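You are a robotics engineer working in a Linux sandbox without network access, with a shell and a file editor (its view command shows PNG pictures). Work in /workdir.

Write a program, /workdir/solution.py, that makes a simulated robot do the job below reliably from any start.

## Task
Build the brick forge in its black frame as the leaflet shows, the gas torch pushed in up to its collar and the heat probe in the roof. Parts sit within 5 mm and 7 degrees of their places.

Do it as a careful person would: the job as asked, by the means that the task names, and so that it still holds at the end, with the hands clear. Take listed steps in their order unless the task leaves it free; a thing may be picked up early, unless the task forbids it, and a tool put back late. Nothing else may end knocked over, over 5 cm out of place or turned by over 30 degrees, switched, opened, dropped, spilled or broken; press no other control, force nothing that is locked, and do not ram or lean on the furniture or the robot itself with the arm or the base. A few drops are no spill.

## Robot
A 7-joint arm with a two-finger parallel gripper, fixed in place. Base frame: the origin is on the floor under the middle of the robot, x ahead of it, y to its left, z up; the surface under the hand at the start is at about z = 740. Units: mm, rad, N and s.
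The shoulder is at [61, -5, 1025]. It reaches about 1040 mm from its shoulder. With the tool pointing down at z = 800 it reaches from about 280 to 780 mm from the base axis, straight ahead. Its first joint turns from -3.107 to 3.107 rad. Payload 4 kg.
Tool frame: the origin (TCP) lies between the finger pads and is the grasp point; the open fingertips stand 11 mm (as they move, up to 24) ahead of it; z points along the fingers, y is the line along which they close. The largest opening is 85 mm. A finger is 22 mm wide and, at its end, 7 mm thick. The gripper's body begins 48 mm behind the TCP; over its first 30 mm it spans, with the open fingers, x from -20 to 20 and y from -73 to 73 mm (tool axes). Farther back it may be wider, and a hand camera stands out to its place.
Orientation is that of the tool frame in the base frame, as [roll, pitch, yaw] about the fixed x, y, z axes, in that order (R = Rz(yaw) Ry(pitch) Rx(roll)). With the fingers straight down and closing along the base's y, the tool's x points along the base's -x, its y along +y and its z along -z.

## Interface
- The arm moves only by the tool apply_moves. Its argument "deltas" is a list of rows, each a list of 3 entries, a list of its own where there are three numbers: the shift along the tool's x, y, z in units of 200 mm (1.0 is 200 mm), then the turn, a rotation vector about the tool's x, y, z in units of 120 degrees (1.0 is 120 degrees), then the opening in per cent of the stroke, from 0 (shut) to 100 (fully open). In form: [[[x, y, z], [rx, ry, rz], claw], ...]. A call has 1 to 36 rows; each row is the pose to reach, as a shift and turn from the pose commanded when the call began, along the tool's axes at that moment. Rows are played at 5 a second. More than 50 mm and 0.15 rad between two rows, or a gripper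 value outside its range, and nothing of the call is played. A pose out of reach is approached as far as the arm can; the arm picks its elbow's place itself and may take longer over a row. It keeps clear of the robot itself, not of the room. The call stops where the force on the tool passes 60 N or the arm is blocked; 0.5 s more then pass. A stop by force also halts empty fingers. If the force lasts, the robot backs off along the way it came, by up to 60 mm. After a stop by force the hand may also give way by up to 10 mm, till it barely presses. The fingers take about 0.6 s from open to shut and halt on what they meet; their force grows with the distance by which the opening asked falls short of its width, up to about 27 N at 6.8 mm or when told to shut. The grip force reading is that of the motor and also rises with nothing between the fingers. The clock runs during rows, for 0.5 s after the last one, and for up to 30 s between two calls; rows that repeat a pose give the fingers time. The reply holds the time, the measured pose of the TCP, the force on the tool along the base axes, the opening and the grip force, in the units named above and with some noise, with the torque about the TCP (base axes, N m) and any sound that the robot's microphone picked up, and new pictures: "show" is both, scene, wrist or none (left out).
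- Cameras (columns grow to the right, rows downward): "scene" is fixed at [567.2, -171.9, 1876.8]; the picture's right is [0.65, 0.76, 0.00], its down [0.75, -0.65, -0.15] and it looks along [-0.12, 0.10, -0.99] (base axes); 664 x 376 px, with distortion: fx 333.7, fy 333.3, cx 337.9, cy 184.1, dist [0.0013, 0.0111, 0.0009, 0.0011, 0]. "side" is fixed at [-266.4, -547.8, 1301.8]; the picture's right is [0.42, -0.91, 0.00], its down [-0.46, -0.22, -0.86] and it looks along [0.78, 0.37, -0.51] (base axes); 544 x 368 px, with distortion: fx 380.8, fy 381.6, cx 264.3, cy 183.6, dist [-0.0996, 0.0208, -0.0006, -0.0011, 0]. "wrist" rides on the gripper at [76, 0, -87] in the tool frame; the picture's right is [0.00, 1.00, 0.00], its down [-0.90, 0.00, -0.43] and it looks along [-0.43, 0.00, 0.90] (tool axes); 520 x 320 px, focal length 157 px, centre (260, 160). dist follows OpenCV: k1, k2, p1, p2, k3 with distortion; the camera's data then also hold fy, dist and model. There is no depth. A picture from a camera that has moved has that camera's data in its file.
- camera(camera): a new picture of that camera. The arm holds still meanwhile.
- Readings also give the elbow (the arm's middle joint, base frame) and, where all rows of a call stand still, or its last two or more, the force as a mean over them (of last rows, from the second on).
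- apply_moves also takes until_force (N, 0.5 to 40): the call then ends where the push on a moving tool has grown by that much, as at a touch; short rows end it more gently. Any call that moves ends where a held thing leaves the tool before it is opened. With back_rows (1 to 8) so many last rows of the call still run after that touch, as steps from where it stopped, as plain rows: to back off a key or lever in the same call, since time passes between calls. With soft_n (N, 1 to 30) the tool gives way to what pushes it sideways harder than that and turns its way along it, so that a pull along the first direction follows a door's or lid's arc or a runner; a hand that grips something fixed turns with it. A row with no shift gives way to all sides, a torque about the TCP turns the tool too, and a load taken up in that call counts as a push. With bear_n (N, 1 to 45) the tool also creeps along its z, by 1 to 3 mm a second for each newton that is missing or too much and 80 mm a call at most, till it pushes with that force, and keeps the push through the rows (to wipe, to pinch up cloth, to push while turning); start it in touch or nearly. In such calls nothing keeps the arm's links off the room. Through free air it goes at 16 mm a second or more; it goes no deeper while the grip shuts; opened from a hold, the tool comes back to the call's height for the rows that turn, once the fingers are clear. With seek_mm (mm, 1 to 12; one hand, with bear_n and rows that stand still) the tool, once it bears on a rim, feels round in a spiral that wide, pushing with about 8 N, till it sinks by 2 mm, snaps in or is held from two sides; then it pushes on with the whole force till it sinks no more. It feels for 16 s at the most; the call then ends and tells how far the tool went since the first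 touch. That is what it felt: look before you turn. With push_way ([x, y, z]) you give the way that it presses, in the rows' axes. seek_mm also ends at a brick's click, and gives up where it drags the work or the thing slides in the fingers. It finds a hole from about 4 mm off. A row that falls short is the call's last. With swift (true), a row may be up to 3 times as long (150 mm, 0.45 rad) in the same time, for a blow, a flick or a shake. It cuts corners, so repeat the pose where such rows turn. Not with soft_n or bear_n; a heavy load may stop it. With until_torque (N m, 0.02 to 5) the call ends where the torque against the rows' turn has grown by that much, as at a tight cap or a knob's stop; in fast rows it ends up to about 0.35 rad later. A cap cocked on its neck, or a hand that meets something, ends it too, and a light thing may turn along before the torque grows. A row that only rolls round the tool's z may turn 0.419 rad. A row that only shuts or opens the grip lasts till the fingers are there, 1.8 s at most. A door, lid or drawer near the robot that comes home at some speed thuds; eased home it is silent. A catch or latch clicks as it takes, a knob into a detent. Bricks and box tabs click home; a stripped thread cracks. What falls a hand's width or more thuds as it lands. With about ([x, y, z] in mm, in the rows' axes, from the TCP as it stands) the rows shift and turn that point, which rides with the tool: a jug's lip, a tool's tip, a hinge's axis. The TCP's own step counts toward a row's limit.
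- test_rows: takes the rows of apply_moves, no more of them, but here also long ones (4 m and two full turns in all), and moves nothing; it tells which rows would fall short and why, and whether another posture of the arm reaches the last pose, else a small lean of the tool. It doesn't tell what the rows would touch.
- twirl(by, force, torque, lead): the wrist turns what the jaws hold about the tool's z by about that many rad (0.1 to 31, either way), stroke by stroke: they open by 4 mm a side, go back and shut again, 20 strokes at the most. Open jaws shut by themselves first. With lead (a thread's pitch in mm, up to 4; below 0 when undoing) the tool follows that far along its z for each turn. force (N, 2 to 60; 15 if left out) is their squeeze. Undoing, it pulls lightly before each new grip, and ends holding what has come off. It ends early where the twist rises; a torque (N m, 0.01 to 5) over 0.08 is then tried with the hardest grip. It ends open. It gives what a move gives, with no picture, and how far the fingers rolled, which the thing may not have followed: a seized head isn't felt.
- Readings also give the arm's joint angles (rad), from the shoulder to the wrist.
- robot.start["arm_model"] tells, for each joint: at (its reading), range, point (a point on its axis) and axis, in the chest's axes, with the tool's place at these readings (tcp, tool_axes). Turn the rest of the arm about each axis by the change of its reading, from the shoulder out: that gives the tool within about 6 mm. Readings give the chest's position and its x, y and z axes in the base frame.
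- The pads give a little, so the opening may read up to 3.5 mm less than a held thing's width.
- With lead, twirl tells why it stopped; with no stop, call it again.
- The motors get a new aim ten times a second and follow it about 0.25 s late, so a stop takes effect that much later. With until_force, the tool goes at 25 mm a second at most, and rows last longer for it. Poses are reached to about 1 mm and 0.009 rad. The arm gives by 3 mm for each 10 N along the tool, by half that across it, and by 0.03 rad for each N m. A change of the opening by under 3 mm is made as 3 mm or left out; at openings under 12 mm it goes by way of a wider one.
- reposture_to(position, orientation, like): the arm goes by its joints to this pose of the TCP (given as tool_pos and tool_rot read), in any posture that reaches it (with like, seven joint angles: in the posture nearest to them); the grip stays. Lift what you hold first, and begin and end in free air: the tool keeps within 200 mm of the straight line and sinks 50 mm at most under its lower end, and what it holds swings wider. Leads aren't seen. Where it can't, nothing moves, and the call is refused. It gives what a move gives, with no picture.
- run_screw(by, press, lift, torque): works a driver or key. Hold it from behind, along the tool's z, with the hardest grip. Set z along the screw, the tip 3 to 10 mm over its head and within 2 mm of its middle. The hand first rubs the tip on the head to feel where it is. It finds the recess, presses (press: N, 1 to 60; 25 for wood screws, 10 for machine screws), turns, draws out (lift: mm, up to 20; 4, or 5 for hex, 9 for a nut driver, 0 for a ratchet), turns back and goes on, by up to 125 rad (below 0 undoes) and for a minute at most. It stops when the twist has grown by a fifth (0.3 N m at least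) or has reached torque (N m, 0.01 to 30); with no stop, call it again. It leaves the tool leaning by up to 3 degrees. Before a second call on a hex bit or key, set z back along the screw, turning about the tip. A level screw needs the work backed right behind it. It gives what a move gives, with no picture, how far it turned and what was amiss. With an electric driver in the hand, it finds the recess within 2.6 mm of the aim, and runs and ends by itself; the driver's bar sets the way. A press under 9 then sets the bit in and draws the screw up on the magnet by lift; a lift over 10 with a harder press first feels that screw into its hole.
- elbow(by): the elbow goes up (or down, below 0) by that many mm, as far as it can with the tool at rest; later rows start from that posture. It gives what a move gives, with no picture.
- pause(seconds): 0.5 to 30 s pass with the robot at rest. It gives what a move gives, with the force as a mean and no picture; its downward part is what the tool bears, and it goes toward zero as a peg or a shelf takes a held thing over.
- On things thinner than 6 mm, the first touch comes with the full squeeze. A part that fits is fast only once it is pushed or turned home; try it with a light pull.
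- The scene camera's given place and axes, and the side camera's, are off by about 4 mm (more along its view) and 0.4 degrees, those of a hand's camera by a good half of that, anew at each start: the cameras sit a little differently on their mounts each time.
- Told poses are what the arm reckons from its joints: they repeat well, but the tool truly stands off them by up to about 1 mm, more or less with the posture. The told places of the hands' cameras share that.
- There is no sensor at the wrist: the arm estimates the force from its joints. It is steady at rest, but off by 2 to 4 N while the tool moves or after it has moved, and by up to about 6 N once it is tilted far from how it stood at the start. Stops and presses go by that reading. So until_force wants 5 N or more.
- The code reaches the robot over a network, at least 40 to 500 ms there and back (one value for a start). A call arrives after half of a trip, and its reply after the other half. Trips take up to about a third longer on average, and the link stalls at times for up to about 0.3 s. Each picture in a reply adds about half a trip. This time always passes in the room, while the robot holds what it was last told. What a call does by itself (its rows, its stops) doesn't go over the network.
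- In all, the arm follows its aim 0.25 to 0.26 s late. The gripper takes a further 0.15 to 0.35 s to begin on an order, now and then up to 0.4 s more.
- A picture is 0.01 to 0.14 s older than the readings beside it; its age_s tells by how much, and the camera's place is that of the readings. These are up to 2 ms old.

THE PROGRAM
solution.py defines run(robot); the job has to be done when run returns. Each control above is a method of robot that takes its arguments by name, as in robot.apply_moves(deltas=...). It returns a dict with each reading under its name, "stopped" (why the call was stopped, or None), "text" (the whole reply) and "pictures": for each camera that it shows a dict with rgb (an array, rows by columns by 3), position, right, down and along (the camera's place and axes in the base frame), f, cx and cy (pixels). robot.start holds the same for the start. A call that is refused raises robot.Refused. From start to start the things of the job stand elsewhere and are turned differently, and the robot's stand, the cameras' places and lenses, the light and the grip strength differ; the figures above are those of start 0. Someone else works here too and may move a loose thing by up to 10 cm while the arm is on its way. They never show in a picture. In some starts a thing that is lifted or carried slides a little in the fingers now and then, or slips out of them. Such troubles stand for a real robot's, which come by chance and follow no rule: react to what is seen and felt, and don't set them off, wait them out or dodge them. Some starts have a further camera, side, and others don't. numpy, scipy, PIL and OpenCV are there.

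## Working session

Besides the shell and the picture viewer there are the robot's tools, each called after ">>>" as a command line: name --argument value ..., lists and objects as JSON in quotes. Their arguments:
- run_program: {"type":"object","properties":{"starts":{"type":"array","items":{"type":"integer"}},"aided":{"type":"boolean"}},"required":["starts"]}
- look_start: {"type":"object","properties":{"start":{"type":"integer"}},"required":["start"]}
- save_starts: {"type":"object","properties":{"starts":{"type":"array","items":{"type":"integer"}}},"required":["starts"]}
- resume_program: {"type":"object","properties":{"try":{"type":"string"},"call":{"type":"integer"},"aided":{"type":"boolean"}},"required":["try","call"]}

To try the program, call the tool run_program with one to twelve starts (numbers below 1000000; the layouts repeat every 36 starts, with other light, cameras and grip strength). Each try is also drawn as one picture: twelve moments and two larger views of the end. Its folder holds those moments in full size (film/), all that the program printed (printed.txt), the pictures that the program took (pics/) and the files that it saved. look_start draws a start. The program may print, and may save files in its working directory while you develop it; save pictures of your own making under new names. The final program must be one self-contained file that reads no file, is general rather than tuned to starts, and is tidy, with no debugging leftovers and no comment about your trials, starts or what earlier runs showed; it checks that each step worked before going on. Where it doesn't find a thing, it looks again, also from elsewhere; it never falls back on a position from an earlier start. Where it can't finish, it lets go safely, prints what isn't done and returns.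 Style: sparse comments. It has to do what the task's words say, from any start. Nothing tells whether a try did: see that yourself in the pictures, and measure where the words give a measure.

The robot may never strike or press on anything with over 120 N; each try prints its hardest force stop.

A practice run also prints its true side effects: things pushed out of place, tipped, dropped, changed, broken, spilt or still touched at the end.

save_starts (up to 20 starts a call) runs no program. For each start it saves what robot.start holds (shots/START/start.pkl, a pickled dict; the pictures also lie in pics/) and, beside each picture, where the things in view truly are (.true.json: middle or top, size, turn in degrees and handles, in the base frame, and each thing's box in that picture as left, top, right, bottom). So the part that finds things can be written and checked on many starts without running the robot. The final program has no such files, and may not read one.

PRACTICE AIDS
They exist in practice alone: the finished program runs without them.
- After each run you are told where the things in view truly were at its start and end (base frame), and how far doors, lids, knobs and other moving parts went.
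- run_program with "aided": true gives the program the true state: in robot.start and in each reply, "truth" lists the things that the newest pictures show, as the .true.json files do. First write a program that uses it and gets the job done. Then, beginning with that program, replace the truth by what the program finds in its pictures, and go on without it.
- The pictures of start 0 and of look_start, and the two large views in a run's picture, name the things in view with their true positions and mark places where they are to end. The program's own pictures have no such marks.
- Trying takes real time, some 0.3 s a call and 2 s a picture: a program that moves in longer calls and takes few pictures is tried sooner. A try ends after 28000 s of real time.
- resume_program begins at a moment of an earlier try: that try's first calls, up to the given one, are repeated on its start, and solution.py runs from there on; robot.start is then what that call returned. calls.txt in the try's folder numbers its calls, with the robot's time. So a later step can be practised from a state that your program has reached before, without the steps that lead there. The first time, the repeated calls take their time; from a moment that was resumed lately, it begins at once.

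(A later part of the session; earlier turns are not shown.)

View /tmp/s.png

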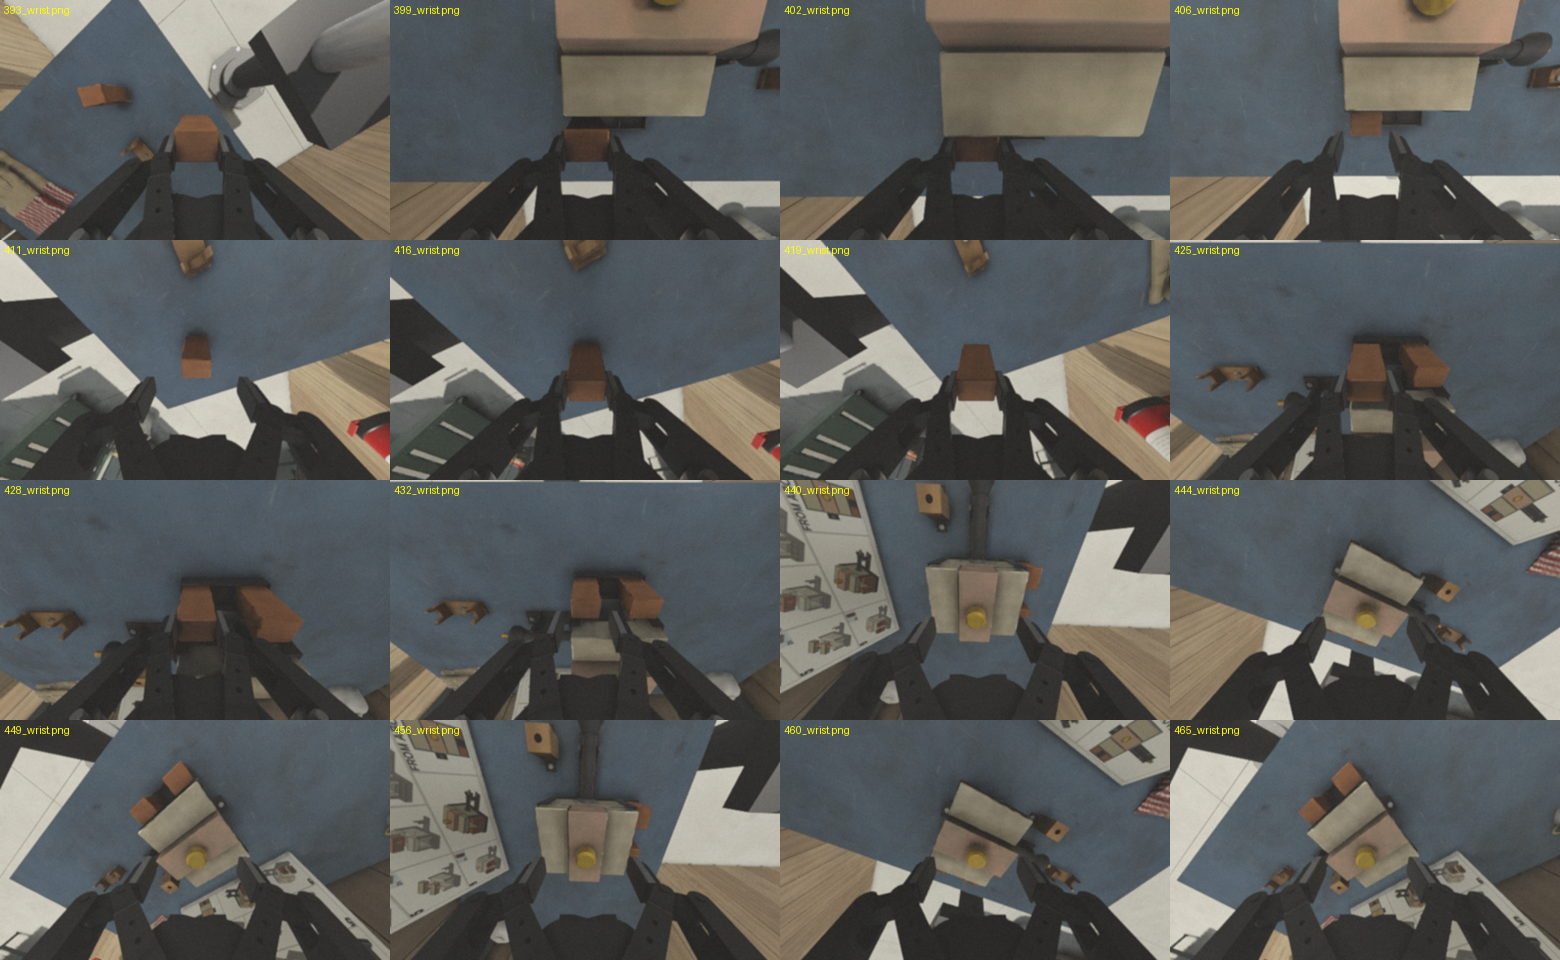

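>>> run_program --starts '[7212,7213,7214,7215,7216,7217,7218,7219,7220,7221,7222,7223]' --aided false

```text
start 7212: the program ran to its end; ended at 632 s after 355 calls; force stops 0; side effects: none; picture: runs/046_start7212/film.png
truly, at the start (base frame, mm): hearth slab middle [520.0, -469.0, 751.0], turned -115.0 degrees; plain wall brick middle [583.0, -397.0, 778.0], turned 39.0 degrees; drilled wall brick middle [438.0, -248.0, 778.0], turned -92.0 degrees; back brick middle [292.0, -259.0, 770.0], turned -103.0 degrees; roof brick middle [501.0, -85.0, 756.0], turned 50.0 degrees; door brick middle [343.0, -598.0, 781.0], turned 93.0 degrees; roof brick middle [140.0, -411.0, 756.0], turned -142.0 degrees; door brick middle [383.0, -373.0, 781.0], turned 106.0 degrees; drilled roof brick middle [223.0, -733.0, 766.0], turned 125.0 degrees; gas torch middle [-22.0, -670.0, 759.0], turned -135.0 degrees; heat probe middle [386.0, -489.0, 767.0], turned 97.0 degrees
truly, at the end (base frame, mm): hearth slab middle [344.0, -471.0, 765.0], turned -135.0 degrees; plain wall brick middle [376.0, -439.0, 798.0], turned 45.0 degrees; drilled wall brick middle [312.0, -503.0, 798.0], turned 45.0 degrees; back brick middle [386.0, -513.0, 806.0], turned -135.0 degrees; roof brick middle [306.0, -432.0, 852.0], turned -135.0 degrees; door brick middle [247.0, -430.0, 795.0], turned 45.0 degrees; roof brick middle [380.0, -507.0, 852.0], turned -135.0 degrees; door brick middle [304.0, -373.0, 795.0], turned -135.0 degrees; drilled roof brick middle [344.0, -469.0, 862.0], turned -135.0 degrees; gas torch middle [257.0, -556.0, 798.0], turned -135.0 degrees; heat probe middle [345.0, -469.0, 868.0], turned -96.0 degrees; leaflet middle [542.0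, -738.0, 873.0], turned -138.0 degrees
the forge is built

start 7213: the program ran to its end; ended at 732 s after 391 calls; force stops 0; side effects: none; picture: runs/046_start7213/film.png
truly, at the start (base frame, mm): hearth slab middle [625.0, 111.0, 751.0], turned 167.0 degrees; plain wall brick middle [333.0, 204.0, 778.0], turned 24.0 degrees; drilled wall brick middle [476.0, 453.0, 778.0], turned 128.0 degrees; back brick middle [477.0, 172.0, 770.0], turned -96.0 degrees; roof brick middle [323.0, 410.0, 756.0], turned 34.0 degrees; door brick middle [301.0, 89.0, 781.0], turned 15.0 degrees; roof brick middle [322.0, -345.0, 756.0], turned -1.0 degrees; door brick middle [323.0, -194.0, 781.0], turned -2.0 degrees; drilled roof brick middle [571.0, -360.0, 766.0], turned -124.0 degrees; gas torch middle [499.0, -85.0, 759.0], turned -169.0 degrees; heat probe middle [618.0, -245.0, 750.0], turned 102.0 degrees
truly, at the end (base frame, mm): hearth slab middle [476.0, 10.0, 765.0], turned -90.0 degrees; plain wall brick middle [476.0, 56.0, 798.0], turned 90.0 degrees; drilled wall brick middle [476.0, -36.0, 798.0], turned 90.0 degrees; back brick middle [536.0, 11.0, 806.0], turned -90.0 degrees; roof brick middle [423.0, 10.0, 852.0], turned 90.0 degrees; door brick middle [379.0, 51.0, 795.0], turned 90.0 degrees; roof brick middle [528.0, 11.0, 852.0], turned -90.0 degrees; door brick middle [379.0, -30.0, 795.0], turned -90.0 degrees; drilled roof brick middle [476.0, 11.0, 862.0], turned 89.0 degrees; gas torch middle [476.0, -112.0, 798.0], turned -90.0 degrees; heat probe middle [476.0, 10.0, 868.0], turned 14.0 degrees; leaflet middle [809.0, -53.0, 873.0], turned -88.0 degrees
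the forge is built

start 7214: the program ran to its end; ended at 802 s after 378 calls; force stops 0; side effects: none; picture: runs/046_start7214/film.png
truly, at the start (base frame, mm): hearth slab middle [682.0, 251.0, 751.0], turned -170.0 degrees; plain wall brick middle [606.0, 565.0, 778.0], turned -35.0 degrees; drilled wall brick middle [435.0, 567.0, 778.0], turned 84.0 degrees; back brick middle [464.0, 400.0, 770.0], turned -96.0 degrees; roof brick middle [610.0, 415.0, 756.0], turned 176.0 degrees; door brick middle [410.0, 30.0, 781.0], turned 50.0 degrees; roof brick middle [375.0, -48.0, 756.0], turned -175.0 degrees; door brick middle [411.0, -132.0, 781.0], turned 89.0 degrees; drilled roof brick middle [661.0, -73.0, 766.0], turned -3.0 degrees; gas torch middle [533.0, 218.0, 778.0], turned 97.0 degrees; heat probe middle [670.0, 82.0, 750.0], turned 21.0 degrees
truly, at the end (base frame, mm): hearth slab middle [526.0, 260.0, 765.0], turned -90.0 degrees; plain wall brick middle [526.0, 306.0, 798.0], turned -90.0 degrees; drilled wall brick middle [526.0, 215.0, 798.0], turned 90.0 degrees; back brick middle [586.0, 261.0, 806.0], turned -90.0 degrees; roof brick middle [578.0, 261.0, 852.0], turned -90.0 degrees; door brick middle [428.0, 301.0, 795.0], turned -90.0 degrees; roof brick middle [472.0, 261.0, 852.0], turned 90.0 degrees; door brick middle [428.0, 220.0, 795.0], turned -90.0 degrees; drilled roof brick middle [525.0, 260.0, 862.0], turned -90.0 degrees; gas torch middle [526.0, 139.0, 798.0], turned -90.0 degrees; heat probe middle [524.0, 260.0, 868.0], turned 144.0 degrees; leaflet middle [858.0, 274.0, 873.0], turned -91.0 degrees
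right door: the door brick has slipped out of the fingers
the forge is built

start 7215: the program ran to its end; ended at 845 s after 425 calls; force stops 0; side effects: none; picture: runs/046_start7215/film.png
truly, at the start (base frame, mm): hearth slab middle [540.0, 424.0, 751.0], turned 126.0 degrees; plain wall brick middle [576.0, 645.0, 778.0], turned -90.0 degrees; drilled wall brick middle [611.0, 564.0, 778.0], turned 113.0 degrees; back brick middle [351.0, 470.0, 770.0], turned 20.0 degrees; roof brick middle [418.0, 588.0, 756.0], turned 42.0 degrees; door brick middle [663.0, 154.0, 781.0], turned -3.0 degrees; roof brick middle [384.0, -122.0, 756.0], turned -66.0 degrees; door brick middle [639.0, -65.0, 781.0], turned 176.0 degrees; drilled roof brick middle [600.0, -167.0, 766.0], turned 146.0 degrees; gas torch middle [420.0, 220.0, 777.0], turned -159.0 degrees; heat probe middle [423.0, 28.0, 750.0], turned -44.0 degrees
truly, at the end (base frame, mm): hearth slab middle [525.0, 211.0, 765.0], turned 90.0 degrees; plain wall brick middle [524.0, 256.0, 798.0], turned -90.0 degrees; drilled wall brick middle [525.0, 165.0, 798.0], turned -90.0 degrees; back brick middle [586.0, 210.0, 806.0], turned -90.0 degrees; roof brick middle [473.0, 211.0, 852.0], turned 90.0 degrees; door brick middle [427.0, 251.0, 795.0], turned 90.0 degrees; roof brick middle [578.0, 210.0, 852.0], turned 90.0 degrees; door brick middle [428.0, 170.0, 795.0], turned -90.0 degrees; drilled roof brick middle [525.0, 210.0, 862.0], turned 90.0 degrees; gas torch middle [525.0, 89.0, 798.0], turned -90.0 degrees; heat probe middle [525.0, 211.0, 868.0], turned 177.0 degrees; leaflet middle [814.0, 256.0, 873.0], turned -91.0 degrees
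hearth slab: the hearth slab has slipped out of the fingers
back roof brick: the roof brick has slipped out of the fingers
the forge is built

start 7216: the program ran to its end; ended at 659 s after 342 calls; force stops 0; side effects: none; picture: runs/046_start7216/film.png
truly, at the start (base frame, mm): hearth slab middle [534.0, 326.0, 751.0], turned -94.0 degrees; plain wall brick middle [635.0, 64.0, 778.0], turned 150.0 degrees; drilled wall brick middle [543.0, 475.0, 778.0], turned -69.0 degrees; back brick middle [310.0, 324.0, 770.0], turned -98.0 degrees; roof brick middle [381.0, 460.0, 756.0], turned -107.0 degrees; door brick middle [385.0, 309.0, 781.0], turned 37.0 degrees; roof brick middle [353.0, -216.0, 756.0], turned -116.0 degrees; door brick middle [282.0, 190.0, 781.0], turned 113.0 degrees; drilled roof brick middle [385.0, -19.0, 766.0], turned -162.0 degrees; gas torch middle [445.0, -165.0, 776.0], turned -90.0 degrees; heat probe middle [302.0, 93.0, 750.0], turned 3.0 degrees
truly, at the end (base frame, mm): hearth slab middle [475.0, 160.0, 765.0], turned -90.0 degrees; plain wall brick middle [476.0, 206.0, 798.0], turned -90.0 degrees; drilled wall brick middle [476.0, 115.0, 798.0], turned 90.0 degrees; back brick middle [535.0, 160.0, 806.0], turned 90.0 degrees; roof brick middle [528.0, 160.0, 852.0], turned 90.0 degrees; door brick middle [379.0, 120.0, 795.0], turned -90.0 degrees; roof brick middle [423.0, 160.0, 852.0], turned 90.0 degrees; door brick middle [379.0, 201.0, 795.0], turned -90.0 degrees; drilled roof brick middle [475.0, 160.0, 862.0], turned -90.0 degrees; gas torch middle [476.0, 39.0, 798.0], turned -90.0 degrees; heat probe middle [475.0, 159.0, 868.0], turned 57.0 degrees; leaflet middle [813.0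, 155.0, 873.0], turned -89.0 degrees
the forge is built

start 7217: the program ran to its end; ended at 1299 s after 658 calls; force stops 0; side effects: gas torch on the floor; picture: runs/046_start7217/film.png
truly, at the start (base frame, mm): hearth slab middle [378.0, 270.0, 751.0], turned 178.0 degrees; plain wall brick middle [667.0, 332.0, 778.0], turned -65.0 degrees; drilled wall brick middle [636.0, 486.0, 778.0], turned -34.0 degrees; back brick middle [707.0, 125.0, 770.0], turned -155.0 degrees; roof brick middle [527.0, 334.0, 756.0], turned -66.0 degrees; door brick middle [449.0, -158.0, 781.0], turned -20.0 degrees; roof brick middle [446.0, -262.0, 756.0], turned 110.0 degrees; door brick middle [481.0, -83.0, 781.0], turned -130.0 degrees; drilled roof brick middle [679.0, -172.0, 766.0], turned 137.0 degrees; gas torch middle [545.0, -215.0, 776.0], turned -90.0 degrees; heat probe middle [726.0, 24.0, 750.0], turned 97.0 degrees
truly, at the end (base frame, mm): hearth slab middle [576.0, 111.0, 765.0], turned -90.0 degrees; plain wall brick middle [575.0, 155.0, 798.0], turned -90.0 degrees; drilled wall brick middle [576.0, 65.0, 798.0], turned -90.0 degrees; back brick middle [636.0, 110.0, 806.0], turned -90.0 degrees; roof brick middle [628.0, 110.0, 852.0], turned 90.0 degrees; door brick middle [449.0, -158.0, 781.0], turned -20.0 degrees; roof brick middle [523.0, 110.0, 852.0], turned 90.0 degrees; door brick middle [481.0, -83.0, 781.0], turned -130.0 degrees; drilled roof brick middle [576.0, 111.0, 862.0], turned -90.0 degrees; gas torch middle [40.0, -946.0, 19.0], turned 140.0 degrees; heat probe middle [726.0, 24.0, 750.0], turned 97.0 degrees
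drilled wall: the wall brick has slipped out of the fingers
gas torch: the gas torch has slipped out of the fingers
gas torch: the gas torch is not in sight
gas torch: the gas torch is not in sight
gas torch: the gas torch cannot be reached
gas torch: the gas torch is not in sight
gas torch: the gas torch is not in sight
gas torch: the gas torch is not in sight
gas torch: the gas torch is not in sight
gas torch: the gas torch is not in sight
stopped: the gas torch could not be placed
not done: gas torch, heat probe, left door, right door

start 7218: the program ran to its end; ended at 1026 s after 434 calls; force stops 0; side effects: none; picture: runs/046_start7218/film.png
truly, at the start (base frame, mm): hearth slab middle [697.0, -337.0, 751.0], turned -38.0 degrees; plain wall brick middle [676.0, -98.0, 778.0], turned 38.0 degrees; drilled wall brick middle [850.0, -29.0, 778.0], turned 170.0 degrees; back brick middle [359.0, -187.0, 770.0], turned 72.0 degrees; roof brick middle [695.0, 45.0, 756.0], turned -47.0 degrees; door brick middle [460.0, -87.0, 781.0], turned 72.0 degrees; roof brick middle [379.0, -269.0, 756.0], turned 45.0 degrees; door brick middle [288.0, -325.0, 781.0], turned -67.0 degrees; drilled roof brick middle [560.0, -464.0, 766.0], turned -134.0 degrees; gas torch middle [339.0, -431.0, 776.0], turned -135.0 degrees; heat probe middle [415.0, -514.0, 750.0], turned 106.0 degrees
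truly, at the end (base frame, mm): hearth slab middle [590.0, -223.0, 765.0], turned 45.0 degrees; plain wall brick middle [571.0, -192.0, 792.0], turned 45.0 degrees; drilled wall brick middle [850.0, -29.0, 778.0], turned 170.0 degrees; back brick middle [359.0, -187.0, 770.0], turned 72.0 degrees; roof brick middle [695.0, 45.0, 756.0], turned -47.0 degrees; door brick middle [460.0, -87.0, 781.0], turned 72.0 degrees; roof brick middle [379.0, -269.0, 756.0], turned 45.0 degrees; door brick middle [288.0, -325.0, 781.0], turned -67.0 degrees; drilled roof brick middle [560.0, -464.0, 766.0], turned -134.0 degrees; gas torch middle [339.0, -431.0, 776.0], turned -135.0 degrees; heat probe middle [415.0, -514.0, 750.0], turned 106.0 degrees
plain wall: the wall brick has slipped out of the fingers
the hearth slab is out of its place
plain wall: the hearth slab is not in sight
hearth slab: the hearth slab is not in sight
hearth slab: the hearth slab is not in sight
hearth slab: the hearth slab is not in sight
hearth slab: the hearth slab is not in sight
hearth slab: the hearth slab is not in sight
hearth slab: the hearth slab is not in sight
hearth slab: the hearth slab is not in sight
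stopped: the hearth slab could not be placed
not done: hearth slab, plain wall, drilled wall, back brick, back roof brick, front roof brick, drilled roof brick, gas torch, heat probe, left door, right door

start 7219: the program ran to its end; ended at 654 s after 364 calls; force stops 0; side effects: none; picture: runs/046_start7219/film.png
truly, at the start (base frame, mm): hearth slab middle [580.0, 289.0, 751.0], turned -80.0 degrees; plain wall brick middle [440.0, 268.0, 778.0], turned 20.0 degrees; drilled wall brick middle [767.0, 508.0, 778.0], turned -18.0 degrees; back brick middle [779.0, 124.0, 770.0], turned -112.0 degrees; roof brick middle [527.0, 427.0, 756.0], turned -6.0 degrees; door brick middle [749.0, 283.0, 781.0], turned -64.0 degrees; roof brick middle [760.0, -86.0, 756.0], turned -137.0 degrees; door brick middle [440.0, 93.0, 781.0], turned 37.0 degrees; drilled roof brick middle [480.0, -23.0, 766.0], turned -2.0 degrees; gas torch middle [500.0, -242.0, 759.0], turned -79.0 degrees; heat probe middle [595.0, 71.0, 753.0], turned 71.0 degrees
truly, at the end (base frame, mm): hearth slab middle [626.0, 161.0, 765.0], turned -90.0 degrees; plain wall brick middle [624.0, 206.0, 798.0], turned 90.0 degrees; drilled wall brick middle [626.0, 115.0, 798.0], turned -90.0 degrees; back brick middle [686.0, 160.0, 806.0], turned 90.0 degrees; roof brick middle [572.0, 160.0, 852.0], turned 90.0 degrees; door brick middle [529.0, 120.0, 795.0], turned -90.0 degrees; roof brick middle [678.0, 160.0, 852.0], turned 90.0 degrees; door brick middle [529.0, 201.0, 795.0], turned -90.0 degrees; drilled roof brick middle [625.0, 160.0, 862.0], turned 90.0 degrees; gas torch middle [626.0, 38.0, 798.0], turned -90.0 degrees; heat probe middle [626.0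, 160.0, 868.0], turned 64.0 degrees
drilled wall: something new lies near the wall brick
the forge is built

start 7220: the program ran to its end; ended at 690 s after 374 calls; force stops 0; side effects: none; picture: runs/046_start7220/film.png
truly, at the start (base frame, mm): hearth slab middle [580.0, 476.0, 751.0], turned 136.0 degrees; plain wall brick middle [381.0, 330.0, 778.0], turned 6.0 degrees; drilled wall brick middle [558.0, 646.0, 778.0], turned -51.0 degrees; back brick middle [710.0, 329.0, 770.0], turned 168.0 degrees; roof brick middle [413.0, 516.0, 756.0], turned 21.0 degrees; door brick middle [358.0, 137.0, 781.0], turned 157.0 degrees; roof brick middle [443.0, 18.0, 756.0], turned -173.0 degrees; door brick middle [679.0, 245.0, 781.0], turned -120.0 degrees; drilled roof brick middle [702.0, -123.0, 766.0], turned 123.0 degrees; gas torch middle [732.0, 76.0, 759.0], turned -81.0 degrees; heat probe middle [479.0, 136.0, 750.0], turned 108.0 degrees
truly, at the end (base frame, mm): hearth slab middle [576.0, 260.0, 765.0], turned 90.0 degrees; plain wall brick middle [575.0, 305.0, 798.0], turned -90.0 degrees; drilled wall brick middle [576.0, 215.0, 798.0], turned -90.0 degrees; back brick middle [635.0, 261.0, 806.0], turned -90.0 degrees; roof brick middle [522.0, 260.0, 852.0], turned -90.0 degrees; door brick middle [479.0, 301.0, 795.0], turned -90.0 degrees; roof brick middle [628.0, 261.0, 852.0], turned -89.0 degrees; door brick middle [479.0, 220.0, 795.0], turned -90.0 degrees; drilled roof brick middle [575.0, 260.0, 862.0], turned 90.0 degrees; gas torch middle [576.0, 139.0, 798.0], turned -90.0 degrees; heat probe middle [575.0, 261.0, 868.0], turned 145.0 degrees
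the forge is built

start 7221: the program ran to its end; ended at 1459 s after 761 calls; force stops 0; side effects: none; picture: runs/046_start7221/film.png
truly, at the start (base frame, mm): hearth slab middle [691.0, 294.0, 751.0], turned 178.0 degrees; plain wall brick middle [536.0, 337.0, 778.0], turned -58.0 degrees; drilled wall brick middle [676.0, 555.0, 778.0], turned -10.0 degrees; back brick middle [416.0, 294.0, 770.0], turned 83.0 degrees; roof brick middle [474.0, 451.0, 756.0], turned 3.0 degrees; door brick middle [640.0, 78.0, 781.0], turned -5.0 degrees; roof brick middle [367.0, -235.0, 756.0], turned 82.0 degrees; door brick middle [395.0, -13.0, 781.0], turned 129.0 degrees; drilled roof brick middle [679.0, -52.0, 766.0], turned 103.0 degrees; gas torch middle [528.0, -247.0, 759.0], turned -154.0 degrees; heat probe middle [671.0, -241.0, 750.0], turned -34.0 degrees
truly, at the end (base frame, mm): hearth slab middle [525.0, 160.0, 765.0], turned -90.0 degrees; plain wall brick middle [525.0, 206.0, 798.0], turned -90.0 degrees; drilled wall brick middle [525.0, 115.0, 798.0], turned 90.0 degrees; back brick middle [585.0, 161.0, 806.0], turned 90.0 degrees; roof brick middle [578.0, 161.0, 852.0], turned -90.0 degrees; door brick middle [429.0, 205.0, 797.0], turned -90.0 degrees; roof brick middle [473.0, 161.0, 852.0], turned 90.0 degrees; door brick middle [425.0, 141.0, 801.0], turned -148.0 degrees; drilled roof brick middle [527.0, 161.0, 862.0], turned 90.0 degrees; gas torch middle [524.0, 39.0, 798.0], turned -90.0 degrees; heat probe middle [526.0, 161.0, 868.0], turned 34.0 degrees
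hearth slab: the hearth slab has slipped out of the fingers
left door: the door brick has slipped out of the fingers
right door: the door brick has slipped out of the fingers
right door: the right door is not in sight
right door: the right door is not in sight
right door: the right door is not in sight
right door: the right door is not in sight
right door: the right door is not in sight
right door: the right door is not in sight
right door: the right door is not in sight
stopped: the right door could not be placed
not done: right door

start 7222: the program ran to its end; ended at 873 s after 445 calls; force stops 0; side effects: none; picture: runs/046_start7222/film.png
truly, at the start (base frame, mm): hearth slab middle [451.0, 678.0, 751.0], turned 109.0 degrees; plain wall brick middle [583.0, 413.0, 778.0], turned 67.0 degrees; drilled wall brick middle [348.0, 316.0, 778.0], turned 15.0 degrees; back brick middle [630.0, 265.0, 770.0], turned -72.0 degrees; roof brick middle [423.0, 531.0, 756.0], turned 140.0 degrees; door brick middle [538.0, -48.0, 781.0], turned -152.0 degrees; roof brick middle [363.0, 78.0, 756.0], turned -120.0 degrees; door brick middle [660.0, 175.0, 781.0], turned -6.0 degrees; drilled roof brick middle [632.0, -46.0, 766.0], turned -123.0 degrees; gas torch middle [491.0, 104.0, 759.0], turned -81.0 degrees; heat probe middle [547.0, -167.0, 750.0], turned 59.0 degrees
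truly, at the end (base frame, mm): hearth slab middle [526.0, 261.0, 765.0], turned -90.0 degrees; plain wall brick middle [525.0, 306.0, 798.0], turned 90.0 degrees; drilled wall brick middle [526.0, 215.0, 798.0], turned 90.0 degrees; back brick middle [586.0, 260.0, 806.0], turned -90.0 degrees; roof brick middle [472.0, 261.0, 852.0], turned 90.0 degrees; door brick middle [429.0, 220.0, 795.0], turned -90.0 degrees; roof brick middle [578.0, 261.0, 852.0], turned 90.0 degrees; door brick middle [429.0, 301.0, 795.0], turned -90.0 degrees; drilled roof brick middle [525.0, 261.0, 862.0], turned 90.0 degrees; gas torch middle [526.0, 139.0, 798.0], turned -90.0 degrees; heat probe middle [526.0, 260.0, 868.0], turned 34.0 degrees; leaflet middle [808.0, 230.0, 873.0], turned -88.0 degrees
back brick: the back brick has slipped out of the fingers
the hearth slab is out of its place
the forge is built

start 7223: the program ran to its end; ended at 663 s after 350 calls; force stops 0; side effects: none; picture: runs/046_start7223/film.png
truly, at the start (base frame, mm): hearth slab middle [564.0, 287.0, 751.0], turned 93.0 degrees; plain wall brick middle [591.0, 367.0, 778.0], turned 89.0 degrees; drilled wall brick middle [607.0, 516.0, 778.0], turned 164.0 degrees; back brick middle [460.0, 433.0, 770.0], turned -43.0 degrees; roof brick middle [407.0, 228.0, 756.0], turned 85.0 degrees; door brick middle [697.0, 50.0, 781.0], turned 7.0 degrees; roof brick middle [443.0, -305.0, 756.0], turned -103.0 degrees; door brick middle [467.0, -87.0, 781.0], turned 28.0 degrees; drilled roof brick middle [664.0, -222.0, 766.0], turned -86.0 degrees; gas torch middle [545.0, -215.0, 776.0], turned -90.0 degrees; heat probe middle [470.0, -12.0, 750.0], turned -114.0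 degrees
truly, at the end (base frame, mm): hearth slab middle [575.0, 111.0, 765.0], turned 90.0 degrees; plain wall brick middle [576.0, 156.0, 798.0], turned -90.0 degrees; drilled wall brick middle [576.0, 65.0, 798.0], turned -90.0 degrees; back brick middle [635.0, 111.0, 806.0], turned -90.0 degrees; roof brick middle [628.0, 111.0, 852.0], turned -90.0 degrees; door brick middle [478.0, 71.0, 795.0], turned -90.0 degrees; roof brick middle [522.0, 111.0, 852.0], turned -90.0 degrees; door brick middle [479.0, 151.0, 795.0], turned -90.0 degrees; drilled roof brick middle [576.0, 111.0, 862.0], turned -90.0 degrees; gas torch middle [576.0, -11.0, 798.0], turned -90.0 degrees; heat probe middle [576.0, 112.0, 868.0], turned 166.0 degrees; leaflet middle [896.0, 110.0, 873.0], turned -91.0 degrees
the forge is built
```

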